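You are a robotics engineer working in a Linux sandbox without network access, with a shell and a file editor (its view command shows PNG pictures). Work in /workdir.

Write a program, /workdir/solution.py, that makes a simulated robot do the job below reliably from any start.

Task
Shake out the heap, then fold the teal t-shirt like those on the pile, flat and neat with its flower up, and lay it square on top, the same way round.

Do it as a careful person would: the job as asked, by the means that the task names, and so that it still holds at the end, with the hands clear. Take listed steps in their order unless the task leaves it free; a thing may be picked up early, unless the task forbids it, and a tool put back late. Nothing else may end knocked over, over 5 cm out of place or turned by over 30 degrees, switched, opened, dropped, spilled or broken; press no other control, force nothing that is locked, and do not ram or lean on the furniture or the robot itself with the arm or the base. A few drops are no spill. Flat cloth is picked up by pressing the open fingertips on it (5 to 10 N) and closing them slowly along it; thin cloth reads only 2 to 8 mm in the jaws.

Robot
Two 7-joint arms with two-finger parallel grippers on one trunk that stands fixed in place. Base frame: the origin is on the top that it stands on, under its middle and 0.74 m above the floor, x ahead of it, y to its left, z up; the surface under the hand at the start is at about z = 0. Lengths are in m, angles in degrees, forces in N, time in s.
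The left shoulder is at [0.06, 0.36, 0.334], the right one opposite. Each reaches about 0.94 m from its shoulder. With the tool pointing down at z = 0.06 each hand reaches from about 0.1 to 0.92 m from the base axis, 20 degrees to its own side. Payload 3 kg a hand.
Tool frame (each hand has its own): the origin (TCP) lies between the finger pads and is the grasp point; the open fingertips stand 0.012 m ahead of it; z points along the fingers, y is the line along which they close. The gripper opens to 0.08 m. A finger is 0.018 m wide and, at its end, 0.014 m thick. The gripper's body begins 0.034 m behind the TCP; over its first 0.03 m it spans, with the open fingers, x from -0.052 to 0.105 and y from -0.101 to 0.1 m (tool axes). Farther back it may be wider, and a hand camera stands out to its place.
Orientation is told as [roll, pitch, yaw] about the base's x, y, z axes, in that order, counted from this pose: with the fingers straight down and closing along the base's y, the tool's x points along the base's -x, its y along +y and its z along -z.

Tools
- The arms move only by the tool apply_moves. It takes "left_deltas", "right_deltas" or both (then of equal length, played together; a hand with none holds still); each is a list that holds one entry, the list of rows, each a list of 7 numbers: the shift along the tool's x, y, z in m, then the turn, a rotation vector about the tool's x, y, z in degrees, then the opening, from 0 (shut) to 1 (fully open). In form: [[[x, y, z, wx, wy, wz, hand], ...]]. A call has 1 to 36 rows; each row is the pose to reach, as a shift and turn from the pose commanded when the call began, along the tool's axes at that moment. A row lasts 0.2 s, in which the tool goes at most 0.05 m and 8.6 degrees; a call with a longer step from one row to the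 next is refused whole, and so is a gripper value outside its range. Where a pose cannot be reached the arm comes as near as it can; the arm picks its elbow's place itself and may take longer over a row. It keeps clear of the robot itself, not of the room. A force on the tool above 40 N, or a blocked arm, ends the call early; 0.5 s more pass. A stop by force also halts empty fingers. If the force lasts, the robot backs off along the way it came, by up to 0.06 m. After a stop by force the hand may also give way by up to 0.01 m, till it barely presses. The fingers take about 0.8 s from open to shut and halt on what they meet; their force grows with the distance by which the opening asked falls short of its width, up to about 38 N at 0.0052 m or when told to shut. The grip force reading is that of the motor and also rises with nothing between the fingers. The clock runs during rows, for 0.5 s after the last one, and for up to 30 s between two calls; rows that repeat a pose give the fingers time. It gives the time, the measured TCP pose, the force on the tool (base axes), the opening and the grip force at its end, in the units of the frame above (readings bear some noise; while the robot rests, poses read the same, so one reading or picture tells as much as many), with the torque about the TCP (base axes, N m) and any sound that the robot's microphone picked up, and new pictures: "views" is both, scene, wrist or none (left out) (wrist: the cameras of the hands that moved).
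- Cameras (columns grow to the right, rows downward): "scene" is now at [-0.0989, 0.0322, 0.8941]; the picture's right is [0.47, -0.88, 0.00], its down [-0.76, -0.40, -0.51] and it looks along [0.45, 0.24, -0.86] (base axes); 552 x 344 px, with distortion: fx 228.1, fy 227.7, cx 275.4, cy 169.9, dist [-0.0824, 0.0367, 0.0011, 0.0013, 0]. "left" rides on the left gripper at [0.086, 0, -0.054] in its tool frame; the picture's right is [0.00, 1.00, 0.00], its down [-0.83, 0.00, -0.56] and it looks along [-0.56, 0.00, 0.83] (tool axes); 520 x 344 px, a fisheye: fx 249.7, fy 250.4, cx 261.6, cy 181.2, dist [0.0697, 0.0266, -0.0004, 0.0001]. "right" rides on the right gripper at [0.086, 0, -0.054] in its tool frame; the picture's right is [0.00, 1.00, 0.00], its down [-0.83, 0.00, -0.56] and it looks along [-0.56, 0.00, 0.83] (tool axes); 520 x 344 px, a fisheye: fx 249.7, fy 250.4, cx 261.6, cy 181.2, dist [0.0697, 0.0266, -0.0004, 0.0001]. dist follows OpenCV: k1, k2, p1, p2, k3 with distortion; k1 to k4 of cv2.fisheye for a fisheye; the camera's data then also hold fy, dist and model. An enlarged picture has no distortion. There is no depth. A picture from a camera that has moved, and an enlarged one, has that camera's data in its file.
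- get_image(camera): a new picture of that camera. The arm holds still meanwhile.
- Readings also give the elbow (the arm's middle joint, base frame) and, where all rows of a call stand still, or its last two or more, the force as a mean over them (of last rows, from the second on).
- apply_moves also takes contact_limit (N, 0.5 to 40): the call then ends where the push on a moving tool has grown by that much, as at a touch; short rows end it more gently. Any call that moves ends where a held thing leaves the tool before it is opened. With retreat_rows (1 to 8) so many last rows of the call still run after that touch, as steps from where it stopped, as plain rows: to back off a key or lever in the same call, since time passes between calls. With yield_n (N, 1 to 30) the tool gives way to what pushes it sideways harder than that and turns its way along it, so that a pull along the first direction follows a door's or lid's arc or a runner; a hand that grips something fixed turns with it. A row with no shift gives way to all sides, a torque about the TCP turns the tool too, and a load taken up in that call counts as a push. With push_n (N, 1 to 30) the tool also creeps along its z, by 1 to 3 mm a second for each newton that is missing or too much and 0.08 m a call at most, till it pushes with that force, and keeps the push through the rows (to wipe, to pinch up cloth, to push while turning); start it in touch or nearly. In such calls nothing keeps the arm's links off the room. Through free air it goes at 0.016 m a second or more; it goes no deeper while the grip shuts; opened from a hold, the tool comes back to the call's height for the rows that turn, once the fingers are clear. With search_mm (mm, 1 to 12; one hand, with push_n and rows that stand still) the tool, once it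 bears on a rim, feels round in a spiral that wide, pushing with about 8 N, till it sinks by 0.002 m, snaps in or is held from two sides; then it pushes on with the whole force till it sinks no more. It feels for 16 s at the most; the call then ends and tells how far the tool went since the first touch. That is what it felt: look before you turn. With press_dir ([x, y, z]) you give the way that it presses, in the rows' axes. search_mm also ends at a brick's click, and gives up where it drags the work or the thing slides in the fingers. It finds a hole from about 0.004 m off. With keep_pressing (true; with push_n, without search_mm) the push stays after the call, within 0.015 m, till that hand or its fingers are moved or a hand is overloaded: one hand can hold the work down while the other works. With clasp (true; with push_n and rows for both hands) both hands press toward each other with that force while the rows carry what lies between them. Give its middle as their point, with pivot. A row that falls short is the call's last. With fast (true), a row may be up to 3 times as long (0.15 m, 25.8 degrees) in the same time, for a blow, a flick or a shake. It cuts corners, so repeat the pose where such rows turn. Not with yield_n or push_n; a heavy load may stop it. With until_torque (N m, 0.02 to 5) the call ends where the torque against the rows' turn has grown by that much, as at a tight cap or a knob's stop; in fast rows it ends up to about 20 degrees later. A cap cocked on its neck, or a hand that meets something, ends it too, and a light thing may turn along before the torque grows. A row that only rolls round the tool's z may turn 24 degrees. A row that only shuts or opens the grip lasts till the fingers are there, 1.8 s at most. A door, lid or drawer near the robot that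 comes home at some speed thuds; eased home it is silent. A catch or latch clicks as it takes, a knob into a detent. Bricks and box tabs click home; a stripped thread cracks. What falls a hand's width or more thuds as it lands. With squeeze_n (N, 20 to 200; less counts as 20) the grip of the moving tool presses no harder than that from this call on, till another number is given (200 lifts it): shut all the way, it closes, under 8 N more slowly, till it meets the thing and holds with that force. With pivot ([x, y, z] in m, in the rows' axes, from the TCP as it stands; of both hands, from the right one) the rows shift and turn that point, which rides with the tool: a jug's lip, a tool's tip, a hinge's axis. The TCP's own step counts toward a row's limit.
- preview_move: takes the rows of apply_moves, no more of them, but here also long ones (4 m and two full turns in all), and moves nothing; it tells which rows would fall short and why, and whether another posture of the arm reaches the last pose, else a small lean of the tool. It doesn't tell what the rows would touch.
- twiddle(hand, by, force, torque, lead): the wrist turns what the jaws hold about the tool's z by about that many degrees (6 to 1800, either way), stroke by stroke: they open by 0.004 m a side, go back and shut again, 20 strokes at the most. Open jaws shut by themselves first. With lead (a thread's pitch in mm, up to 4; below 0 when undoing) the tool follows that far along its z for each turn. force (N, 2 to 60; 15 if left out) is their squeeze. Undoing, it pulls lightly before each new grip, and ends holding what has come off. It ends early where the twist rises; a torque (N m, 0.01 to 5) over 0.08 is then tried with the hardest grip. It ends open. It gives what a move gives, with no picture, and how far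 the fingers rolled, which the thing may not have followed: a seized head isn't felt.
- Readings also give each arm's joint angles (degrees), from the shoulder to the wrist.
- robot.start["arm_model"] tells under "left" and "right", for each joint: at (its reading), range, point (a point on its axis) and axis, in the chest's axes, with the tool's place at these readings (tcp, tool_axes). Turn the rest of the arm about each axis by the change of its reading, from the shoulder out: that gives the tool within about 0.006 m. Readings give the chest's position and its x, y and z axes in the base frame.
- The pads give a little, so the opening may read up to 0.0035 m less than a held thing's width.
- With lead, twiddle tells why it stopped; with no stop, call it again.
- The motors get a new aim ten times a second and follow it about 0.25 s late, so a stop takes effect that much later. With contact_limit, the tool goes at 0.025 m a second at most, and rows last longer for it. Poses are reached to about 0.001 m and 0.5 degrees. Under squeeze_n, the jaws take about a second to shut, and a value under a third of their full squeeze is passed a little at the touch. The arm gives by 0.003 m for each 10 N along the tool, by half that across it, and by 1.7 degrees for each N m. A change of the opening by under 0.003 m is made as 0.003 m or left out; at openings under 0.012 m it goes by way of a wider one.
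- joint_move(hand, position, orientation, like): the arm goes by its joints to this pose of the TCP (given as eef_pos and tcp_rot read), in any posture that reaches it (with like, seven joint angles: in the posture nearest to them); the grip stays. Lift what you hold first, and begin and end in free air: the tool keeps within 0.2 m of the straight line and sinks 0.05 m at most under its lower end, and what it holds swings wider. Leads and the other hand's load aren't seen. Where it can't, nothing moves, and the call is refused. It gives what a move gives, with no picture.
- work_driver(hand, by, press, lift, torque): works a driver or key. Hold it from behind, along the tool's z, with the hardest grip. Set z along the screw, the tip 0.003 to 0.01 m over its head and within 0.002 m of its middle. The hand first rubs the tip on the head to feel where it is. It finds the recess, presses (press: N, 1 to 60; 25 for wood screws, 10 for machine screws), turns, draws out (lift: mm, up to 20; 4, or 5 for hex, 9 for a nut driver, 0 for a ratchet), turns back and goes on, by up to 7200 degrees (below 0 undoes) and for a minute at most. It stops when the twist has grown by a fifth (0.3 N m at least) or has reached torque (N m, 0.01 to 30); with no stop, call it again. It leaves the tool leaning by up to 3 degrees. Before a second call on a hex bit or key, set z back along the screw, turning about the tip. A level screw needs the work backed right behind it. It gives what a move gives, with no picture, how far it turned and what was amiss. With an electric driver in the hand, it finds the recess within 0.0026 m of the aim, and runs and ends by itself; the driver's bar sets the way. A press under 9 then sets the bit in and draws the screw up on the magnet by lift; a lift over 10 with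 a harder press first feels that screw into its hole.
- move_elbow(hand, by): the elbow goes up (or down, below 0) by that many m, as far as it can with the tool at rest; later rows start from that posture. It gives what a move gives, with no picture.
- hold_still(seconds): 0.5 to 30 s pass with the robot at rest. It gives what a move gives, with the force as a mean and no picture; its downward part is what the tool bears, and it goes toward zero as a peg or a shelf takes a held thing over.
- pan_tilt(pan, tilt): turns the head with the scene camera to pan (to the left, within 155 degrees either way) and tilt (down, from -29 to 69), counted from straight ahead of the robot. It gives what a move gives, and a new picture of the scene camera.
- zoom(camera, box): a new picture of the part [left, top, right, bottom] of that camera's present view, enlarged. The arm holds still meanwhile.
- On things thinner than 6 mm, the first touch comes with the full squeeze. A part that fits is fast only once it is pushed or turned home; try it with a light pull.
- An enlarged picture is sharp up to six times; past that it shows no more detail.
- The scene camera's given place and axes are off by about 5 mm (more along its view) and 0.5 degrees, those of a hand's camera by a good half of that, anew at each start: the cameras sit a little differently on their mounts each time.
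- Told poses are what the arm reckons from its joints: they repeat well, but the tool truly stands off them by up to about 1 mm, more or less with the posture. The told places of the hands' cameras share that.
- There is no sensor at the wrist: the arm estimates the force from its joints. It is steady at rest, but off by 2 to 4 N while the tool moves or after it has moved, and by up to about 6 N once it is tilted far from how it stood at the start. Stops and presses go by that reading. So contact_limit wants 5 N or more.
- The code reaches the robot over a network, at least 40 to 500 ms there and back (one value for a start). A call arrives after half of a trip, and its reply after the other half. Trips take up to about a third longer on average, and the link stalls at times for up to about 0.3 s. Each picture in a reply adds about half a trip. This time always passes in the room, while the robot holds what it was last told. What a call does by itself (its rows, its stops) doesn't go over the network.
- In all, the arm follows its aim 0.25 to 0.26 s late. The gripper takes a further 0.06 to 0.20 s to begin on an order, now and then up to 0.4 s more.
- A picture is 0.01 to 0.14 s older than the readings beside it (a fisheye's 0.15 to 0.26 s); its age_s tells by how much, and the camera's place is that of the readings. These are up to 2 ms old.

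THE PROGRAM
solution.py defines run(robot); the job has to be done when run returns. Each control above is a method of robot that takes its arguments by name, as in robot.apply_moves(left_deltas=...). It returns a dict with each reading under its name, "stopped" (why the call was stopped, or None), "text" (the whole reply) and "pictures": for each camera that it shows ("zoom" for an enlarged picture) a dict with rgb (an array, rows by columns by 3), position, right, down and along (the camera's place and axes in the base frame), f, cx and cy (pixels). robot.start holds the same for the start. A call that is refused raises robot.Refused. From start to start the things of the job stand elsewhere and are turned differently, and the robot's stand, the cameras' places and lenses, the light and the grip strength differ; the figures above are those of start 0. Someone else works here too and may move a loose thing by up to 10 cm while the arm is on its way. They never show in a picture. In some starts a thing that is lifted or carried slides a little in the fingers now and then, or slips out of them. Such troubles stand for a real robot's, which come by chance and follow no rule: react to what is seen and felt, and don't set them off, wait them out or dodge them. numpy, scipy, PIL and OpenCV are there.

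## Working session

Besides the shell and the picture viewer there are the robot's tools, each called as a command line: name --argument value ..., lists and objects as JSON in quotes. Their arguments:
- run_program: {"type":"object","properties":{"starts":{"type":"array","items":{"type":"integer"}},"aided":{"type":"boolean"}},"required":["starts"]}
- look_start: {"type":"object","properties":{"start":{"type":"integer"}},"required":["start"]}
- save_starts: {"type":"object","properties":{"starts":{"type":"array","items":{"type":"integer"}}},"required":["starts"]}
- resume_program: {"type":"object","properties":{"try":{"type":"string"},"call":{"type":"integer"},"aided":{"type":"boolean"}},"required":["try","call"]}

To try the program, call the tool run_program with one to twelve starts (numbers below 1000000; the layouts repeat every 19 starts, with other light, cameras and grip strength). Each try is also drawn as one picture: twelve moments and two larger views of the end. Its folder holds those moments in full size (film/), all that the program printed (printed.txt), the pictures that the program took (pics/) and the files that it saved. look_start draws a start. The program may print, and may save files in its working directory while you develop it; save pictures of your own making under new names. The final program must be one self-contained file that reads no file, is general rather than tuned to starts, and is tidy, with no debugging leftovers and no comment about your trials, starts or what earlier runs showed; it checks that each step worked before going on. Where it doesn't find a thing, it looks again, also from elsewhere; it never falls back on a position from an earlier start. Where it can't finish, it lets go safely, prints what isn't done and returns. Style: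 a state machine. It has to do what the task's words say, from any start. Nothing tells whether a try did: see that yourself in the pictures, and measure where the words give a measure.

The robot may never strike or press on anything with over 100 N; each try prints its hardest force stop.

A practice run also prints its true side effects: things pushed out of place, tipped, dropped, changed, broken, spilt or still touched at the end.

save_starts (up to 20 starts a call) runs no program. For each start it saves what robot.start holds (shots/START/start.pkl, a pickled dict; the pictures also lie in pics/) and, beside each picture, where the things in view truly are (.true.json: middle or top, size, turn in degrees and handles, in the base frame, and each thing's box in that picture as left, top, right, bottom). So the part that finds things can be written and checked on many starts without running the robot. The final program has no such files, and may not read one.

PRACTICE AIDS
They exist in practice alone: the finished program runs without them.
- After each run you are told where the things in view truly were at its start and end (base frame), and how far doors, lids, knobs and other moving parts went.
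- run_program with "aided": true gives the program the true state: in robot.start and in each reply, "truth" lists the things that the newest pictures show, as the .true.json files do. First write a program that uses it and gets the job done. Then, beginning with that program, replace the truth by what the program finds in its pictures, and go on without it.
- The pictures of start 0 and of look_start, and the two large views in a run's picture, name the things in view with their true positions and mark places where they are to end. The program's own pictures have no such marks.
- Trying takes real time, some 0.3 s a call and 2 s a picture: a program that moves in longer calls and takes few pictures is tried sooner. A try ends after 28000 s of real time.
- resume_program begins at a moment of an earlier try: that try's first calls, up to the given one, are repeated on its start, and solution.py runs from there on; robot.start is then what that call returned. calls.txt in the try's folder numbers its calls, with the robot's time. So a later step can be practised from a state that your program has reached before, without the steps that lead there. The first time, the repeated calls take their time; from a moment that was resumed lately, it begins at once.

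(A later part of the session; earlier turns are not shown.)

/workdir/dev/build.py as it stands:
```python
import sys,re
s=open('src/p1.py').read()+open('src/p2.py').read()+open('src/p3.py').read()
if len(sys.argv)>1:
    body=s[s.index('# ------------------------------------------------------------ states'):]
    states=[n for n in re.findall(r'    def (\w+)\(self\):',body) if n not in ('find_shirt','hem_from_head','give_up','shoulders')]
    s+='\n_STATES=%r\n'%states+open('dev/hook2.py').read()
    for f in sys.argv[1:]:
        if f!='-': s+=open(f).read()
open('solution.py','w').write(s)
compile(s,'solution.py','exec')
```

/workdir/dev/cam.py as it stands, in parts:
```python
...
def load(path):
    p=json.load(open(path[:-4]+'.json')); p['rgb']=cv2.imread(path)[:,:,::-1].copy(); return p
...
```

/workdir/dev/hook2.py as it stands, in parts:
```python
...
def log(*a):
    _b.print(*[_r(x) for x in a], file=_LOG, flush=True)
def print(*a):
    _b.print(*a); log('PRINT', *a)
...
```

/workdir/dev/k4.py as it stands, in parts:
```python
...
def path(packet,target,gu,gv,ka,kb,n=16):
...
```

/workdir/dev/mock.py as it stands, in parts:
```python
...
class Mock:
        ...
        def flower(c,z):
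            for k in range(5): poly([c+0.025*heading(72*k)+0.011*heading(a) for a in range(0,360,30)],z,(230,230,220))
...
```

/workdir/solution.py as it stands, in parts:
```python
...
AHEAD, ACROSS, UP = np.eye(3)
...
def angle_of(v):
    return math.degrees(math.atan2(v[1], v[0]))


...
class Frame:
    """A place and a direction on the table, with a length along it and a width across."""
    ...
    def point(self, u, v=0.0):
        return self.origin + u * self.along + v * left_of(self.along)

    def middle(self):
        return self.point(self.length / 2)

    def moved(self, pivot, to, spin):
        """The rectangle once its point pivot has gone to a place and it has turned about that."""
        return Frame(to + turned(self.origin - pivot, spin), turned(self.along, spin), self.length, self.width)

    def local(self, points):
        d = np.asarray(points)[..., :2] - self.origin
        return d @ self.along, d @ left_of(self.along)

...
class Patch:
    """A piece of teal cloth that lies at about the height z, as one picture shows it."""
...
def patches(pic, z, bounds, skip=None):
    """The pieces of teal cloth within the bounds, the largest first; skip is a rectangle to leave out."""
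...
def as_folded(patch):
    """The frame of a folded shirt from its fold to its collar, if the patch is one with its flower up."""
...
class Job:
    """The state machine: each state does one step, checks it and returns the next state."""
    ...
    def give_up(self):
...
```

```bash
cd /workdir && cat src/p2.py
```

```text
# ---------------------------------------------------------------- the arms and the room

# Balls round an upright arm: link, then ahead of its base, toward the other arm, up, and radius.
HULL = np.array([
    (0, 0, 0, 0.05, 0.09), (0, 0, 0, 0.15, 0.07), (1, 0, 0, 0.24, 0.06), (1, 0, -0.07, 0.334, 0.062),
    (2, 0, 0.07, 0.334, 0.062), (2, 0, 0, 0.45, 0.06), (2, 0, 0, 0.52, 0.06), (3, 0, 0, 0.58, 0.058),
    (3, 0.082, 0.055, 0.65, 0.058), (4, 0.082, -0.055, 0.65, 0.058), (4, 0, 0, 0.73, 0.06),
    (5, 0, 0, 0.81, 0.058), (5, 0, 0.045, 0.86, 0.05), (5, 0, 0.08, 0.91, 0.035), (5, 0, 0.09, 0.97, 0.035),
    (5, 0, 0.075, 1.034, 0.052), (6, 0, 0, 1.034, 0.05), (6, -0.088, 0, 0.995, 0.05),
    (6, -0.088, 0, 1.05, 0.05), (7, -0.088, 0, 1.11, 0.047), (7, -0.088, 0.075, 1.175, 0.031),
    (7, -0.088, -0.075, 1.175, 0.031), (7, -0.088, 0.028, 1.173, 0.033), (7, -0.088, -0.028, 1.173, 0.033),
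    (7, -0.002, 0, 1.18, 0.025), (7, 0.008, 0, 1.191, 0.009)]
    + [(7, -0.088 + x, y, 1.191, 0.009) for x in (-0.017, 0.017) for y in (-0.092, 0.092)]
    + [(7, -0.12, y, 1.178, 0.02) for y in (-0.02, 0.02)])
LINK, RADIUS = HULL[:, 0].astype(int), HULL[:, 4]
TRUNK, WRIST = LINK <= 2, HULL[:, 3] > 0.95
FOOT = 0.075
MAST = np.array([(0.04, 0, 0.0, 0.045)] + [(-0.02 - 0.1 * z, 0, z, 0.035) for z in np.arange(0.05, 0.9, 0.08)])


def gap(a, radii_a, b, radii_b):
    """The least room between two sets of balls."""
    distance = np.linalg.norm(a[..., :, None, :] - b[..., None, :, :], axis=-1)
    return (distance - radii_a[:, None] - radii_b).min((-2, -1))


def crowding(room, plenty):
    """The cost of having less room than plenty; having none is out of the question."""
    return np.where(room < 0, math.inf, 600 * np.maximum(plenty - room, 0))


class Arm:
    """A kinematic model of one arm that works on many postures at once."""

    def __init__(self, start, hand):
        model = start["arm_model"][hand]
        chest, axes = np.array(start["chest position"]), np.array(start["chest axes"])
        self.zero = np.array(model["at"], float)
        self.low, self.high = np.array(model["range"], float).T
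        self.points = chest + np.array(model["point"]) @ axes
        self.spins = np.array([unit(a) for a in np.array(model["axis"]) @ axes])
        self.cross = [np.cross(np.eye(3), a) for a in self.spins]
        self.tcp, self.tool = chest + np.array(model["tcp"]) @ axes, (np.array(model["tool_axes"]) @ axes).T
        self.shoulder, self.side = self.points[0, :2], SIDE[hand]
        turns, shifts = self.links(np.zeros((1, 7)))
        upright = HULL[:, 1:4] * [1, -self.side, 1] + at(self.shoulder, 0.0)
        self.hull = np.einsum("bji,bj->bi", turns[0, LINK], upright - shifts[0, LINK])

    def links(self, q):
        angles = np.radians(q - self.zero)[..., None, None]
        turns, shifts = [np.tile(np.eye(3), (len(q), 1, 1))], [np.zeros((len(q), 3))]
        for i, k in enumerate(self.cross):
            pivot = turns[-1] @ self.points[i] + shifts[-1]
            turns.append(turns[-1] @ (np.eye(3) + np.sin(angles[:, i]) * k + (1 - np.cos(angles[:, i])) * (k @ k)))
            shifts.append(pivot - turns[-1] @ self.points[i])
        return np.stack(turns, 1), np.stack(shifts, 1)

    def tool_at(self, q):
        turns, shifts = self.links(q)
        return list(zip(turns[:, 7] @ self.tcp + shifts[:, 7], turns[:, 7] @ self.tool))

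    def upright(self, place, axes):
        """The posture with the elbow on top that reaches a pose."""
        azimuth = -self.side * angle_of(place[:2] - self.shoulder)
        return self.solve(np.array([[azimuth, -25.0, 0.0, 140.0, 0.0, 65.0, azimuth]]), place[None], axes[None], 20)[0][0]

    def balls(self, q):
        turns, shifts = self.links(q)
        return np.einsum("nbij,bj->nbi", turns[:, LINK], self.hull) + shifts[:, LINK]

    def solve(self, q, places, axes, rounds=5):
        """The postures nearest to q that reach the poses, and by how much they fall short."""
        for left in range(rounds, -1, -1):
            turns, shifts = self.links(q)
            tcp = turns[:, 7] @ self.tcp + shifts[:, 7]
            twist = Rotation.from_matrix(axes @ (turns[:, 7] @ self.tool).transpose(0, 2, 1)).as_rotvec()
            error = np.hstack([places - tcp, 0.3 * twist])
            if left == 0 or np.abs(error).max() < 0.001:
                return q, np.linalg.norm(error, axis=1)
            spins = np.einsum("nkij,kj->nki", turns[:, :7], self.spins)
            pivots = np.einsum("nkij,kj->nki", turns[:, :7], self.points) + shifts[:, :7]
            jacobian = np.concatenate([np.cross(spins, tcp[:, None] - pivots), 0.3 * spins], -1)
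            for _ in range(2):
                square = jacobian.transpose(0, 2, 1) @ jacobian + 1e-4 * np.eye(6)
                step = np.degrees(jacobian @ np.linalg.solve(square, error[..., None]))[..., 0]
                jacobian[((q <= self.low + 1) & (step < 0)) | ((q >= self.high - 1) & (step > 0))] = 0
            step *= np.minimum(1, 20 / (np.abs(step).max(1, keepdims=True) + 1e-9))
            q = np.clip(q + step, self.low + 1, self.high - 1)


@dataclass
class Room:
    """What the arms have to keep off: walls at the far and the left edge, a sill, the top, the pile.

    Until they are measured, the walls are taken to stand as near as the home poses allow.
    """

    far: float = 0.6
    left: float = 0.54
    pile: Frame = None
    pile_top: float = 0.0

    def bounds(self):
        return Frame(np.array([-0.12, self.left - 0.8]), AHEAD[:2], self.far + 0.12, 1.6)

    def to_far_wall(self, balls):
        x, z = balls[..., 0], balls[..., 2]
        sill = np.hypot(np.maximum(self.far - 0.055 - x, 0), np.maximum(np.abs(z - 0.171) - 0.016, 0))
        return (np.minimum(self.far - x, sill) - RADIUS).min(-1)

    def to_left_wall(self, balls):
        return (self.left - balls[..., 1] - RADIUS).min(-1)

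    def to_ground(self, balls):
        room = balls[..., 2]
        if self.pile:
            room = np.minimum(room, np.hypot(self.pile.outside(balls), np.maximum(room - self.pile_top, 0)))
        return (room - RADIUS)[..., ~TRUNK].min(-1)


class Rig:
    """The two arms: tracks their poses, vets ways for them and turns those into rows.

    A way is a list of (place, axes, opening) in the base frame, where None or a missing entry
    keeps the value before; the hands pass the points of their ways in step.
    """

    def __init__(self, robot):
        self.robot = robot
        self.now = robot.start
        self.room = Room()
        self.arms = {h: Arm(robot.start, h) for h in HANDS}
        self.pose = {h: self.measured(h) for h in HANDS}
        self.grip = {h: 1.0 if self.width(h) > 0.015 else 0.0 for h in HANDS}

    def measured(self, hand):
        rotation = Rotation.from_euler("xyz", self.now[hand + "_tcp_rot"], degrees=True).as_matrix()
        return np.array(self.now[hand + "_eef_pos"], float), rotation @ TOOL_DOWN

    def place(self, hand):
        return self.pose[hand][0].copy()

    def axes(self, hand):
        return self.pose[hand][1]

    def joints(self, hand):
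        return np.array(self.now[hand + "_joint angles"], float)

    def width(self, hand):
        return self.now[hand + "_gripper_width"]

    def holds(self, hand):
        return self.grip[hand] == 0.0 and self.width(hand) > 0.0005

    def call(self, tool, **options):
        try:
            reply = getattr(self.robot, tool)(**options)
        except self.robot.Refused as refusal:
            raise Trouble(f"{tool} was refused ({refusal})") from refusal
        if "left_eef_pos" in reply:
            self.now = reply
        return reply

    def picture(self, camera):
        return self.call("get_image", camera=camera)["pictures"][camera]

    def head_view(self, pan, tilt):
        return self.call("pan_tilt", pan=float(pan), tilt=float(tilt))["pictures"]["scene"]

    def close_view(self):
        return self.call("zoom", camera="scene", box=[76, 0, 476, 280])["pictures"]["zoom"]

    def knots(self, hand, way, count):
        knots = [(*self.pose[hand], self.grip[hand])]
        for point in list(way) + [()] * (count - len(way)):
            knots.append(tuple(o if n is None else n for o, n in zip(knots[-1], (*point, None, None, None))))
        return knots

    def rehearse(self, offers):
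        """For each hand and each of its ways: the hull along it, the room that it has, and its strain."""
        count = max(len(way) for ways in offers.values() for way in ways)
        tracks, steps = {}, np.ones(count)
        for hand in HANDS:
            knots = [self.knots(hand, way, count) for way in offers.get(hand, [[]])]
            places, axes = (np.array([[k[i] for k in way] for way in knots], float) for i in (0, 1))
            spins = Rotation.from_matrix((axes[:, :-1].swapaxes(2, 3) @ axes[:, 1:]).reshape(-1, 3, 3))
            spins = spins.as_rotvec().reshape(len(knots), count, 3)
            tracks[hand] = places, axes, spins
            steps = np.max([steps, np.linalg.norm(np.diff(places, axis=1), axis=2).max(0) / 0.06,
                            np.linalg.norm(spins, axis=2).max(0) / 0.35], 0)
        results = {}
        for hand, (places, axes, spins) in tracks.items():
            arm, q = self.arms[hand], np.tile(self.joints(hand), (len(places), 1))
            postures, misses = [q], []
            for i, n in enumerate(np.ceil(steps).astype(int)):
                for s in np.arange(1, n + 1) / n:
                    q, miss = arm.solve(q, (1 - s) * places[:, i] + s * places[:, i + 1],
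                                        axes[:, i] @ Rotation.from_rotvec(s * spins[:, i]).as_matrix())
                    postures.append(q)
                    misses.append(miss)
            q = np.stack(postures, 1)
            balls = arm.balls(q.reshape(-1, 7)).reshape(len(q), -1, len(HULL), 3)
            rooms = np.array([self.room.to_far_wall(balls) - 0.015, self.room.to_left_wall(balls) - 0.025,
                              gap(balls[:, :, WRIST], RADIUS[WRIST], balls[:, :, TRUNK], RADIUS[TRUNK]) - 0.02,
                              gap(balls[:, :, ~TRUNK], RADIUS[~TRUNK], MAST[:, :3], MAST[:, 3]) - 0.005,
                              3 * self.room.to_ground(balls) - 0.015])
            lacking = np.minimum(rooms[..., :1] - 0.002, 0)
            travel = np.minimum(q - arm.low, arm.high - q)[:, 1:].min((1, 2))
            whirl, wrist = np.abs(np.diff(q, axis=1)).max((1, 2)), q[:, 1:, 5].min(1)
            strain = (2 * np.maximum(12 - travel, 0) + 60 * (travel < 2) + np.maximum(whirl - 30, 0)
                      + 0.25 * np.maximum(15 - wrist, 0) ** 2 + crowding(0.05 - 15 * np.max(misses, 0), 0.02))
            results[hand] = balls, (rooms - lacking)[..., 1:].min((0, 2)), strain
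        return results

    def choose(self, offers, most_strain=math.inf):
        """Of the (cost, way) offered for each hand, the cheapest ways that leave room; None if there are none."""
        results = self.rehearse({h: [way for _, way in o] for h, o in offers.items()})
        picks, costs, hulls = [], [], []
        for hand, (balls, room, strain) in results.items():
            cost = np.zeros(1)
            if hand in offers:
                cost = np.array([c for c, _ in offers[hand]]) + strain + crowding(room, 0.02)
                cost[strain > most_strain] = math.inf
            picks.append([i for i in np.argsort(cost)[:120] if cost[i] < math.inf])
            costs.append(cost[picks[-1]])
            hulls.append(balls[picks[-1]])
        if not all(picks):
            return None
        left, right = hulls
        wanted = min(0.018, gap(left[0, 0], RADIUS, right[0, 0], RADIUS) - 0.004)
        costs, extra, seen = costs[0][:, None] + costs[1], 0.0, set()
        while (costs + extra).min() < math.inf:
            i, j = np.unravel_index(np.argmin(costs + extra), costs.shape)
            moment = 1 + np.argmin(gap(left[i, 1:], RADIUS, right[j, 1:], RADIUS))
            if moment in seen:
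                return {h: offers[h][pick[k]][1] for h, pick, k in zip(HANDS, picks, (i, j)) if h in offers}
            seen.add(moment)
            rooms = np.array([gap(hull, RADIUS, right[:, moment], RADIUS) for hull in left[:, moment]])
            extra = np.maximum(extra, crowding(rooms - wanted, 0.037))
        return None

    def safe(self, ways):
        results = self.rehearse({h: [way] for h, way in ways.items()})
        between = gap(results["left"][0][0], RADIUS, results["right"][0][0], RADIUS)
        return between.min() > min(0.01, between[0] - 0.006) and all(results[h][1][0] > -0.015 for h in ways)

    def rows(self, ways, speed, ease):
        """The poses along the ways, one for each row, with gentler ends for a greater ease."""
        count = max(len(way) for way in ways.values())
        knots = {h: self.knots(h, way, count) for h, way in ways.items()}
        spins = {h: [Rotation.from_matrix(a[1].T @ b[1]).as_rotvec() for a, b in zip(k, k[1:])] for h, k in knots.items()}
        times = np.cumsum([0.0] + [
            max(max(0.2, np.linalg.norm(np.subtract(k[i + 1][0], k[i][0])) / (0.2 * speed),
                    np.linalg.norm(spins[h][i]) / (0.2 * max(0.72, 2.9 * speed))) for h, k in knots.items())
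            for i in range(count)])
        steps = math.ceil(times[-1])
        paths = {h: [] for h in ways}
        for t in np.cumsum(np.convolve(np.full(steps, times[-1] / steps), np.full(ease, 1 / ease))):
            i = min(int(np.searchsorted(times, t, "right")) - 1, count - 1)
            s = min(1.0, (t - times[i]) / (times[i + 1] - times[i]))
            for h, k in knots.items():
                paths[h].append((np.add(k[i][0], s * np.subtract(k[i + 1][0], k[i][0])),
                                 k[i][1] @ Rotation.from_rotvec(s * spins[h][i]).as_matrix(), k[i + 1][2]))
        return paths

    def play(self, paths, **options):
        """Runs equally long lists of poses, one a row, and checks that the hands arrive with their loads."""
        loaded = [h for h, path in paths.items() if self.holds(h) and path[-1][2] == 0.0]
        pressed = "push_n" in options
        while all(paths.values()):
            rows = {}
            for hand, path in paths.items():
                p0, r0 = self.pose[hand]
                rows[hand + "_deltas"] = [[
                    [*map(float, r0.T @ (p - p0)), *map(float, Rotation.from_matrix(r0.T @ r).as_rotvec(degrees=True)),
                     float(opening)] for p, r, opening in path[:36]]]
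            stopped = self.call("apply_moves", **rows, **options)["stopped"]
            off = np.array([[np.linalg.norm(self.measured(h)[0] - p) for p, _, _ in path[:36]] for h, path in paths.items()])
            last = off.shape[1] - 1 if pressed or off[:, -1].max() < 0.015 else int(np.argmin(off.sum(0)))
            for (hand, path), miss in zip(paths.items(), off[:, last]):
                p, r, self.grip[hand] = path[last]
                self.pose[hand] = self.measured(hand) if stopped or pressed or miss > 0.008 else (p, r)
            if stopped:
                raise Trouble(f"a move was stopped ({stopped})")
            if off[:, last].max() > 0.03 and not pressed:
                raise Trouble("a hand did not get to its place")
            if not all(self.holds(h) for h in loaded):
                raise Trouble("the shirt slipped out of the fingers")
            paths = {h: path[last + 1:] for h, path in paths.items()}

    def move(self, ways, speed=0.245, ease=2, rest=0, **options):
        if not self.safe(ways):
            raise Trouble("there is no room for a move")
        if speed > 0.245:
            options["fast"] = True
        self.play({h: p + p[-1:] * rest for h, p in self.rows(ways, speed, ease).items()}, **options)

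    def set_jaws(self, hands, opening):
        self.play({h: [(*self.pose[h], opening / JAW)] for h in hands})

    def clear_swing(self, hand, goal):
        """Whether an arm has room to go by its joints to a posture."""
        postures = np.linspace(self.joints(hand), goal, 16)
        balls, other = self.arms[hand].balls(postures), self.arms[OTHER[hand]].balls(self.joints(OTHER[hand])[None])
        rooms = np.array([self.room.to_far_wall(balls) - 0.03, self.room.to_left_wall(balls) - 0.03,
                          self.room.to_ground(balls) - 0.01, gap(balls, RADIUS, other, RADIUS) - 0.025,
                          [p[2] - 0.12 for p, _ in self.arms[hand].tool_at(postures)]])
        return bool((rooms > np.minimum(rooms[:, :1] - 0.002, 0)).all())

    def swing(self, hand, place, axes):
        """Brings an arm by its joints to the upright posture for a pose, if there is room; tells whether it is there."""
        goal = self.arms[hand].upright(place, axes)
        if np.abs(goal - self.joints(hand)).max() < 15 and np.linalg.norm(place - self.place(hand)) < 0.01:
            return True
        if not self.clear_swing(hand, goal):
            return False
        angles = Rotation.from_matrix(axes @ TOOL_DOWN).as_euler("xyz", degrees=True)
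        reply = self.call("joint_move", hand=hand, position=place.tolist(), orientation=angles.tolist(), like=goal.tolist())
        self.pose[hand] = self.measured(hand)
        if reply["stopped"]:
            raise Trouble(f"a swing was stopped ({reply['stopped']})")
        return True

    def raise_elbows(self, hands, beyond=12):
        """Brings wandered elbows back to the top with the tools at rest; tells whether any was moved."""
        raised = False
        for hand in hands:
            goal = self.arms[hand].upright(*self.pose[hand])
            if np.abs(goal - self.joints(hand)).max() > beyond and self.clear_swing(hand, goal):
                self.call("move_elbow", hand=hand, by=0.3)
                raised = True
        return raised
```

```bash
cd /workdir && cat > dev/cap.py <<'E'
_tl = Job.take_lowest
def _tl2(self):
    if self.passes == 0 and self.rig.now['t'] > 640:
        log('DEV STOP'); return self.give_up()
    return _tl(self)
_tl2.__name__ = 'take_lowest'
Job.take_lowest = _tl2
E
python3 dev/build.py && (timeout 100 python3 dev/mock.py F 0 2>&1 | tail -3 & timeout 100 python3 dev/mock.py F 7 2>&1 | tail -3; wait)
cat > /tmp/chk.py <<'E'
import sys,glob,re
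exec(open('solution.py').read())
sys.path.insert(0,'dev'); from cam import load
for run in sorted(glob.glob('runs/045_*')):
    first=None; out=[]
    for f in sorted(glob.glob(run+'/pics/*left.png')+glob.glob(run+'/pics/*right.png')):
        pic=load(f)
        for k in ('position','right','down','along'): pic[k]=np.array(pic[k])
        if pic['along'][2]>-0.85 or pic['position'][2]>0.42: continue
        for p in patches(pic,0.028,Frame(np.array([-0.12,0.05]),AHEAD[:2],0.8,1.6)):
            pile=as_folded(p)
            if not pile: continue
            fl=Patch(pic,p.outline,0.042).flower()
            if first is None: first=pile; pf=pile.local(fl); out.append('first %.3f %.3f'%pf); continue
            if np.linalg.norm(pile.middle()-first.middle())>0.06: continue
            new=first.moved(first.point(*pf),fl,angle_of(pile.along)-angle_of(first.along))
            out.append('%s d=%s sz=%.3f,%.3f'%(f[-13:-4],np.round(1000*(new.middle()-pile.middle())),pile.length,pile.width))
    print(run[5:],out)
E
python3 /tmp/chk.py
```

```text
   release tow [('left', [0.121, 0.23, 0.072], -82, 46)]
7 F turned 4 11 ok t=288 calls=153 middle=-0.19 top=0.042 {'arms': (0.026, 'turn_over'), 'wall': (0.022, 'fold_side'), 'q6': (-0.475, 'fold_side'), 'gnd': (0.016, 'spread_by_sleeves'), 'own': (0.023, 'fold_side')}
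   release tow [('left', [0.142, 0.677, 0.072], -12, 19)]
0 F turned 4 9 ok t=276 calls=144 middle=0.00 top=0.042 {'arms': (0.025, 'spread_by_hem'), 'wall': (0.018, 'fold_side'), 'q6': (9.0, 'survey'), 'gnd': (0.012, 'fold_side'), 'own': (0.07, 'turn_over')}
045_start100 ['first 0.067 0.000', '/008_left d=[0. 3.] sz=0.219,0.187', '/144_left d=[1. 2.] sz=0.220,0.182']
045_start101 ['first 0.068 -0.000', '008_right d=[-2. -5.] sz=0.223,0.189', '176_right d=[0. 1.] sz=0.223,0.184']
045_start102 ['first 0.067 0.002', '008_right d=[-2. -3.] sz=0.216,0.180', '173_right d=[-0.  0.] sz=0.217,0.179', '195_right d=[-0. 14.] sz=0.244,0.213']
045_start103 ['first 0.070 -0.001', '/009_left d=[ 1. -5.] sz=0.223,0.185', '/130_left d=[-1.  1.] sz=0.220,0.181', '/153_left d=[13.  2.] sz=0.240,0.221', '/158_left d=[13.  1.] sz=0.241,0.224']
045_start104 ['first 0.070 0.002', '008_right d=[-4. -3.] sz=0.224,0.187', '172_right d=[-1. -0.] sz=0.224,0.186']
045_start105 ['first 0.069 0.000', '007_right d=[-2. -5.] sz=0.223,0.189', '158_right d=[0. 0.] sz=0.223,0.185']
045_start108 ['first 0.070 -0.002', '/008_left d=[ 0. -4.] sz=0.224,0.185', '/181_left d=[-1.  2.] sz=0.220,0.180', '/210_left d=[ 4. -6.] sz=0.238,0.215']
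045_start110 ['first 0.081 -0.005']
045_start111 ['first 0.068 -0.001', '008_right d=[ 0. -5.] sz=0.218,0.185']
045_start114 ['first 0.072 -0.000', '/009_left d=[1. 3.] sz=0.224,0.190', '/165_left d=[-0.  0.] sz=0.226,0.187']
045_start116 ['first 0.070 0.000', '/008_left d=[ 1. -4.] sz=0.223,0.185', '/183_left d=[-0. -0.] sz=0.221,0.183', '/205_left d=[-3. -3.] sz=0.238,0.214']
045_start118 ['first 0.070 -0.001']
```

```bash
cd /workdir && python3 dev/build.py dev/trace.py dev/cap.py
```

```text
(no output)
```

run_program --starts '[133,135,137,138,140,141,143,145,146,148,149,150]' --aided false

```text
start 133: the program ran to its end; ended at 757 s after 328 calls; force stops 0; side effects: none; picture: runs/046_start133/film.png
truly, at the start (base frame, m): teal t-shirt middle [0.209, 0.113, 0.035], its own corners (two of the hem, then the upper outer ends) [[0.216, 0.157, 0.001], [0.236, 0.107, 0.002], [0.219, -0.002, 0.001], [0.151, 0.153, 0.001]], the middle of its top edge [0.208, 0.084, 0.056], 18% lying open; folded teal t-shirt middle [0.163, 0.562, 0.031], turned -107.0 degrees; folded teal t-shirt middle [0.172, 0.563, 0.01], turned -110.0 degrees; purple cloth middle [0.517, 0.684, 0.016], its own corners [[0.483, 0.796, 0.001], [0.429, 0.661, 0.013], [0.491, 0.526, 0.022], [0.628, 0.707, 0.001]], 37% lying open
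truly, at the end (base frame, m): teal t-shirt middle [0.149, 0.56, 0.055], its own corners (two of the hem, then the upper outer ends) [[0.226, 0.552, 0.052], [0.193, 0.481, 0.056], [0.189, 0.571, 0.053], [0.181, 0.637, 0.06]], the middle of its top edge [0.259, 0.533, 0.043], 28% lying open
truly, parts that move: window handle turns from 0 (shut) to 90 (open) degrees: 0 at the start, 0 to 0 on the way, 0 at the end
check_stack: the packet does not lie smooth and square on the pile
The shirt lies folded on the pile.

start 135: the program ran to its end; ended at 865 s after 388 calls; force stops 0; side effects: none; picture: runs/046_start135/film.png
truly, at the start (base frame, m): teal t-shirt middle [0.209, 0.113, 0.035], its own corners (two of the hem, then the upper outer ends) [[0.216, 0.157, 0.001], [0.236, 0.107, 0.002], [0.219, -0.003, 0.001], [0.151, 0.153, 0.001]], the middle of its top edge [0.208, 0.083, 0.056], 18% lying open; folded teal t-shirt middle [0.226, 0.519, 0.031], turned -84.0 degrees; folded teal t-shirt middle [0.238, 0.527, 0.01], turned -87.0 degrees; purple cloth middle [0.518, 0.683, 0.016], its own corners [[0.483, 0.795, 0.001], [0.429, 0.661, 0.013], [0.491, 0.526, 0.022], [0.628, 0.707, 0.001]], 37% lying open
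truly, at the end (base frame, m): teal t-shirt middle [0.487, -0.001, 0.023], its own corners (two of the hem, then the upper outer ends) [[0.423, 0.031, 0.008], [0.478, -0.025, 0.001], [0.558, -0.002, 0.008], [0.53, 0.013, 0.001]], the middle of its top edge [0.591, 0.088, 0.002], 26% lying open; folded teal t-shirt middle [0.225, 0.521, 0.031], turned -83.0 degrees; folded teal t-shirt middle [0.238, 0.527, 0.01], turned -87.0 degrees
truly, parts that move: window handle turns from 0 (shut) to 90 (open) degrees: 0 at the start, 0 to 0 on the way, 0 at the end
check_stack: the packet does not lie smooth and square on the pile
check_packet: the top of the packet does not lie smooth and straight
check_packet: the top of the packet does not lie smooth and straight
Not done: the shirt does not lie folded on the pile.
The shirt lies folded on the pile.

start 137: the program ran to its end; ended at 330 s after 140 calls; force stops 0; side effects: none; picture: runs/046_start137/film.png
truly, at the start (base frame, m): teal t-shirt middle [0.109, 0.113, 0.035], its own corners (two of the hem, then the upper outer ends) [[0.116, 0.157, 0.001], [0.136, 0.107, 0.002], [0.119, -0.002, 0.001], [0.051, 0.153, 0.001]], the middle of its top edge [0.108, 0.083, 0.056], 18% lying open; purple cloth middle [0.417, 0.684, 0.016], its own corners [[0.383, 0.796, 0.001], [0.329, 0.661, 0.013], [0.391, 0.526, 0.022], [0.528, 0.707, 0.001]], 37% lying open; folded teal t-shirt middle [0.12, 0.566, 0.031], turned -100.0 degrees; window handle middle [0.679, -0.093, 0.587], turned to 0.0 degrees (shut 0.0, open 90.0); folded teal t-shirt middle [0.13, 0.563, 0.01], turned -102.0 degrees
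truly, at the end (base frame, m): teal t-shirt middle [0.113, 0.576, 0.054], its own corners (two of the hem, then the upper outer ends) [[0.19, 0.598, 0.052], [0.167, 0.519, 0.051], [0.166, 0.534, 0.051], [0.148, 0.663, 0.052]], the middle of its top edge [0.224, 0.563, 0.043], 31% lying open; window handle middle [0.679, -0.093, 0.587], turned to 0.0 degrees (shut 0.0, open 90.0)
truly, parts that move: window handle turns from 0 (shut) to 90 (open) degrees: 0 at the start, 0 to 0 on the way, 0 at the end
The shirt lies folded on the pile.

start 138: the program ran to its end; ended at 741 s after 327 calls; force stops 2, the hardest at 40 N; side effects: none; picture: runs/046_start138/film.png
truly, at the start (base frame, m): teal t-shirt middle [0.209, 0.087, 0.035], its own corners (two of the hem, then the upper outer ends) [[0.202, 0.043, 0.001], [0.182, 0.093, 0.002], [0.199, 0.203, 0.001], [0.267, 0.047, 0.001]], the middle of its top edge [0.21, 0.117, 0.056], 18% lying open; folded teal t-shirt middle [0.259, 0.552, 0.031], turned -75.0 degrees; folded teal t-shirt middle [0.268, 0.564, 0.01], turned -77.0 degrees; purple cloth middle [0.517, 0.684, 0.016], its own corners [[0.483, 0.796, 0.001], [0.429, 0.661, 0.013], [0.491, 0.526, 0.022], [0.628, 0.707, 0.001]], 37% lying open
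truly, at the end (base frame, m): teal t-shirt middle [0.467, 0.047, 0.024], its own corners (two of the hem, then the upper outer ends) [[0.439, 0.027, 0.002], [0.384, -0.103, 0.002], [0.485, -0.007, 0.006], [0.545, 0.102, 0.032]], the middle of its top edge [0.576, 0.151, 0.005], 31% lying open; folded teal t-shirt middle [0.259, 0.552, 0.031], turned -75.0 degrees; folded teal t-shirt middle [0.268, 0.564, 0.01], turned -77.0 degrees
truly, parts that move: window handle turns from 0 (shut) to 90 (open) degrees: 0 at the start, 0 to 0 on the way, 0 at the end
fold_side: a side fold is not straight
turn_over: a pinch failed: a move was stopped (stopped in row 14 (left hand): the force on the tool passed its limit at 40 N (the readings are from after the stop); the commanded pose is now the measured one)
spread_by_shoulders: a pinch failed: a move was stopped (stopped in row 8 (left hand): the force on the tool passed its limit at 40 N (the readings are from after the stop); the commanded pose is now the measured one)
check_packet: the top of the packet does not lie smooth and straight
Not done: the shirt does not lie folded on the pile.
The shirt lies folded on the pile.

start 140: the program ran to its end; ended at 960 s after 399 calls; force stops 0; side effects: none; picture: runs/046_start140/film.png
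truly, at the start (base frame, m): teal t-shirt middle [0.212, -0.191, 0.032], its own corners (two of the hem, then the upper outer ends) [[0.133, -0.195, 0.001], [0.205, -0.186, 0.001], [0.262, -0.289, 0.001], [0.157, -0.114, 0.001]], the middle of its top edge [0.296, -0.213, 0.005], 20% lying open
truly, at the end (base frame, m): teal t-shirt middle [0.467, -0.182, 0.015], its own corners (two of the hem, then the upper outer ends) [[0.49, -0.107, 0.003], [0.553, -0.195, 0.002], [0.555, -0.198, 0.004], [0.476, -0.123, 0.011]], the middle of its top edge [0.58, -0.133, 0.002], 32% lying open; purple cloth middle [0.517, 0.384, 0.016], its own corners [[0.483, 0.496, 0.001], [0.429, 0.361, 0.013], [0.491, 0.226, 0.022], [0.628, 0.407, 0.001]], 37% lying open; folded teal t-shirt middle [0.212, 0.151, 0.031], turned -72.0 degrees; folded teal t-shirt middle [0.221, 0.161, 0.01], turned -75.0 degrees
truly, parts that move: window handle turns from 0 (shut) to 90 (open) degrees: 0 at the start, 0 to 0 on the way, 0 at the end
check_packet: the packet is not of the pile's size
check_packet: the packet is not of the pile's size
check_packet: the packet is not of the pile's size
Not done: the shirt does not lie folded on the pile.
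The shirt lies folded on the pile.

start 141: the program ran to its end; ended at 629 s after 257 calls; force stops 0; side effects: none; picture: runs/046_start141/film.png
truly, at the start (base frame, m): teal t-shirt middle [0.106, 0.091, 0.032], its own corners (two of the hem, then the upper outer ends) [[0.185, 0.095, 0.001], [0.113, 0.086, 0.001], [0.057, 0.189, 0.001], [0.161, 0.014, 0.001]], the middle of its top edge [0.022, 0.113, 0.005], 21% lying open; purple cloth middle [0.417, 0.684, 0.016], its own corners [[0.383, 0.796, 0.001], [0.329, 0.661, 0.013], [0.391, 0.526, 0.022], [0.528, 0.707, 0.001]], 37% lying open; folded teal t-shirt middle [0.181, 0.567, 0.031], turned -86.0 degrees
truly, at the end (base frame, m): teal t-shirt middle [0.171, 0.56, 0.054], its own corners (two of the hem, then the upper outer ends) [[0.232, 0.593, 0.052], [0.241, 0.56, 0.057], [0.23, 0.496, 0.056], [0.226, 0.629, 0.061]], the middle of its top edge [0.288, 0.559, 0.043], 30% lying open; window handle middle [0.679, -0.093, 0.587], turned to 0.0 degrees (shut 0.0, open 90.0)
truly, parts that move: window handle turns from 0 (shut) to 90 (open) degrees: 0 at the start, 0 to 0 on the way, 0 at the end
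examine: the hem does not come to lie open
turn_over: a pinch failed: a move was stopped (stopped in row 11 (right hand): the held thing left the tool; the commanded pose is now the measured one)
The shirt lies folded on the pile.

start 143: the program ran to its end; ended at 888 s after 358 calls; force stops 0; side effects: none; picture: runs/046_start143/film.png
truly, at the start (base frame, m): teal t-shirt middle [0.209, -0.187, 0.035], its own corners (two of the hem, then the upper outer ends) [[0.216, -0.143, 0.001], [0.236, -0.193, 0.002], [0.219, -0.302, 0.001], [0.151, -0.147, 0.001]], the middle of its top edge [0.208, -0.216, 0.056], 18% lying open; folded teal t-shirt middle [0.223, 0.153, 0.031], turned -111.0 degrees
truly, at the end (base frame, m): teal t-shirt middle [0.463, -0.114, 0.02], its own corners (two of the hem, then the upper outer ends) [[0.408, -0.266, 0.002], [0.511, -0.271, 0.002], [0.529, -0.147, 0.001], [0.372, -0.124, 0.002]], the middle of its top edge [0.508, -0.033, 0.001], 33% lying open; purple cloth middle [0.517, 0.384, 0.016], its own corners [[0.483, 0.496, 0.001], [0.429, 0.361, 0.013], [0.491, 0.226, 0.022], [0.628, 0.407, 0.001]], 37% lying open; folded teal t-shirt middle [0.223, 0.155, 0.031], turned -110.0 degrees; folded teal t-shirt middle [0.233, 0.157, 0.01], turned -114.0 degrees
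truly, parts that move: window handle turns from 0 (shut) to 90 (open) degrees: 0 at the start, 0 to 0 on the way, 0 at the end
check_packet: the packet is not square
check_stack: the packet does not lie smooth and square on the pile
Not done: the shirt does not lie folded on the pile.
The shirt lies folded on the pile.

start 145: the program ran to its end; ended at 603 s after 287 calls; force stops 0; side effects: none; picture: runs/046_start145/film.png
truly, at the start (base frame, m): teal t-shirt middle [0.209, -0.187, 0.035], its own corners (two of the hem, then the upper outer ends) [[0.216, -0.143, 0.001], [0.236, -0.193, 0.002], [0.219, -0.302, 0.001], [0.151, -0.147, 0.001]], the middle of its top edge [0.208, -0.216, 0.056], 18% lying open
truly, at the end (base frame, m): teal t-shirt middle [0.483, -0.158, 0.005], its own corners (two of the hem, then the upper outer ends) [[0.698, 0.005, 0.015], [0.7, -0.288, 0.002], [0.418, -0.312, 0.001], [0.38, 0.044, 0.004]], the middle of its top edge [0.29, -0.165, 0.002], 89% lying open; purple cloth middle [0.517, 0.384, 0.016], its own corners [[0.483, 0.496, 0.001], [0.429, 0.361, 0.013], [0.491, 0.226, 0.022], [0.628, 0.407, 0.001]], 37% lying open; folded teal t-shirt middle [0.242, 0.173, 0.031], turned -81.0 degrees; folded teal t-shirt middle [0.258, 0.181, 0.01], turned -86.0 degrees; window handle middle [0.779, -0.393, 0.587], turned to 0.0 degrees (shut 0.0, open 90.0)
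truly, parts that move: window handle turns from 0 (shut) to 90 (open) degrees: 0 at the start, 0 to 0 on the way, 0 at the end
check_packet: the top of the packet does not lie smooth and straight
fold_side: a move was stopped (stopped in row 4 (left hand): the held thing left the tool; the commanded pose is now the measured one)
hang: there is no room to lift the shirt
hang: there is no room to lift the shirt
hang: there is no room to lift the shirt
hang: there is no room to lift the shirt
hang: there is no room to lift the shirt
hang: there is no room to lift the shirt
hang: there is no room to lift the shirt
hang: there is no room to lift the shirt
hang: there is no room to lift the shirt
hang: there is no room to lift the shirt
hang: there is no room to lift the shirt
hang: there is no room to lift the shirt
hang: there is no room to lift the shirt
hang: there is no room to lift the shirt
hang: there is no room to lift the shirt
hang: there is no room to lift the shirt
hang: there is no room to lift the shirt
hang: there is no room to lift the shirt
hang: there is no room to lift the shirt
Not done: the shirt does not lie folded on the pile.

start 146: the program ran to its end; ended at 300 s after 150 calls; force stops 0; side effects: none; picture: runs/046_start146/film.png
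truly, at the start (base frame, m): teal t-shirt middle [0.212, 0.109, 0.032], its own corners (two of the hem, then the upper outer ends) [[0.133, 0.105, 0.001], [0.205, 0.114, 0.001], [0.261, 0.011, 0.001], [0.157, 0.186, 0.001]], the middle of its top edge [0.296, 0.087, 0.005], 20% lying open; window handle middle [0.779, -0.094, 0.587], turned to 0.0 degrees (shut 0.0, open 90.0); purple cloth middle [0.518, 0.683, 0.016], its own corners [[0.483, 0.795, 0.001], [0.429, 0.661, 0.013], [0.491, 0.526, 0.022], [0.628, 0.707, 0.001]], 37% lying open; folded teal t-shirt middle [0.183, 0.562, 0.031], turned -95.0 degrees; folded teal t-shirt middle [0.193, 0.56, 0.01], turned -98.0 degrees
truly, at the end (base frame, m): teal t-shirt middle [0.161, 0.558, 0.055], its own corners (two of the hem, then the upper outer ends) [[0.234, 0.574, 0.051], [0.234, 0.494, 0.05], [0.185, 0.485, 0.051], [0.187, 0.561, 0.046]], the middle of its top edge [0.279, 0.547, 0.043], 29% lying open
truly, parts that move: window handle turns from 0 (shut) to 90 (open) degrees: 0 at the start, 0 to 0 on the way, 0 at the end
The shirt lies folded on the pile.

start 148: the program ran to its end; ended at 649 s after 287 calls; force stops 1, the hardest at 40 N; side effects: none; picture: runs/046_start148/film.png
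truly, at the start (base frame, m): teal t-shirt middle [0.106, 0.091, 0.032], its own corners (two of the hem, then the upper outer ends) [[0.185, 0.095, 0.001], [0.113, 0.086, 0.001], [0.057, 0.189, 0.001], [0.161, 0.014, 0.001]], the middle of its top edge [0.022, 0.113, 0.005], 21% lying open; purple cloth middle [0.417, 0.684, 0.016], its own corners [[0.383, 0.796, 0.001], [0.329, 0.661, 0.013], [0.391, 0.526, 0.022], [0.528, 0.707, 0.001]], 37% lying open; folded teal t-shirt middle [0.106, 0.573, 0.031], turned -121.0 degrees; folded teal t-shirt middle [0.115, 0.576, 0.01], turned -123.0 degrees
truly, at the end (base frame, m): teal t-shirt middle [0.356, -0.046, 0.02], its own corners (two of the hem, then the upper outer ends) [[0.445, -0.072, 0.001], [0.412, -0.04, 0.004], [0.407, 0.066, 0.002], [0.305, -0.146, 0.001]], the middle of its top edge [0.279, -0.018, 0.051], 31% lying open; window handle middle [0.679, -0.093, 0.587], turned to 0.0 degrees (shut 0.0, open 90.0)
truly, parts that move: window handle turns from 0 (shut) to 90 (open) degrees: 0 at the start, 0 to 0 on the way, 0 at the end; window sash turns from 0 (shut) to 80 (open) degrees: 0 at the start, 0 to 0 on the way, 0 at the end
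check_stack: the packet does not lie smooth and square on the pile
examine: the hem does not come to lie open
pass_over: a move was stopped (stopped in row 7 (left hand): the force on the tool passed its limit at 40 N (the readings are from after the stop); the commanded pose is now the measured one)
Not done: the shirt does not lie folded on the pile.
The shirt lies folded on the pile.

start 149: the program ran to its end; ended at 751 s after 318 calls; force stops 0; side effects: none; picture: runs/046_start149/film.png
truly, at the start (base frame, m): teal t-shirt middle [0.212, -0.191, 0.032], its own corners (two of the hem, then the upper outer ends) [[0.133, -0.195, 0.001], [0.205, -0.186, 0.001], [0.262, -0.289, 0.001], [0.157, -0.114, 0.001]], the middle of its top edge [0.296, -0.213, 0.005], 20% lying open; folded teal t-shirt middle [0.233, 0.139, 0.031], turned -97.0 degrees; folded teal t-shirt middle [0.243, 0.136, 0.01], turned -99.0 degrees
truly, at the end (base frame, m): teal t-shirt middle [0.215, 0.143, 0.054], its own corners (two of the hem, then the upper outer ends) [[0.294, 0.159, 0.049], [0.279, 0.11, 0.048], [0.239, 0.146, 0.065], [0.261, 0.186, 0.05]], the middle of its top edge [0.334, 0.136, 0.043], 29% lying open; purple cloth middle [0.517, 0.384, 0.016], its own corners [[0.483, 0.496, 0.001], [0.429, 0.361, 0.013], [0.491, 0.226, 0.022], [0.628, 0.407, 0.001]], 37% lying open; folded teal t-shirt middle [0.232, 0.14, 0.031], turned -96.0 degrees; folded teal t-shirt middle [0.243, 0.136, 0.01], turned -99.0 degrees
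truly, parts that move: window handle turns from 0 (shut) to 90 (open) degrees: 0 at the start, 0 to 0 on the way, 0 at the end
fold_side: a pinch failed: the jaws are empty
check_packet: the top of the packet does not lie smooth and straight
The shirt lies folded on the pile.

start 150: the program ran to its end; ended at 359 s after 141 calls; force stops 1, the hardest at 40 N; side effects: none; picture: runs/046_start150/film.png
truly, at the start (base frame, m): teal t-shirt middle [0.112, 0.109, 0.032], its own corners (two of the hem, then the upper outer ends) [[0.033, 0.105, 0.001], [0.105, 0.114, 0.001], [0.161, 0.011, 0.001], [0.057, 0.186, 0.001]], the middle of its top edge [0.196, 0.087, 0.005], 20% lying open; purple cloth middle [0.417, 0.684, 0.016], its own corners [[0.383, 0.796, 0.001], [0.329, 0.661, 0.013], [0.391, 0.526, 0.022], [0.528, 0.707, 0.001]], 37% lying open; folded teal t-shirt middle [0.16, 0.569, 0.031], turned -98.0 degrees; folded teal t-shirt middle [0.17, 0.565, 0.01], turned -100.0 degrees
truly, at the end (base frame, m): teal t-shirt middle [0.147, 0.564, 0.056], its own corners (two of the hem, then the upper outer ends) [[0.215, 0.567, 0.047], [0.213, 0.531, 0.051], [0.171, 0.488, 0.052], [0.208, 0.604, 0.053]], the middle of its top edge [0.261, 0.553, 0.043], 28% lying open; window handle middle [0.679, -0.093, 0.587], turned to 0.0 degrees (shut 0.0, open 90.0)
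truly, parts that move: window handle turns from 0 (shut) to 90 (open) degrees: 0 at the start, 0 to 0 on the way, 0 at the end
fold_half: a pinch failed: a move was stopped (stopped in row 10 (left hand): the force on the tool passed its limit at 40 N (the readings are from after the stop); the commanded pose is now the measured one)
The shirt lies folded on the pile.
```

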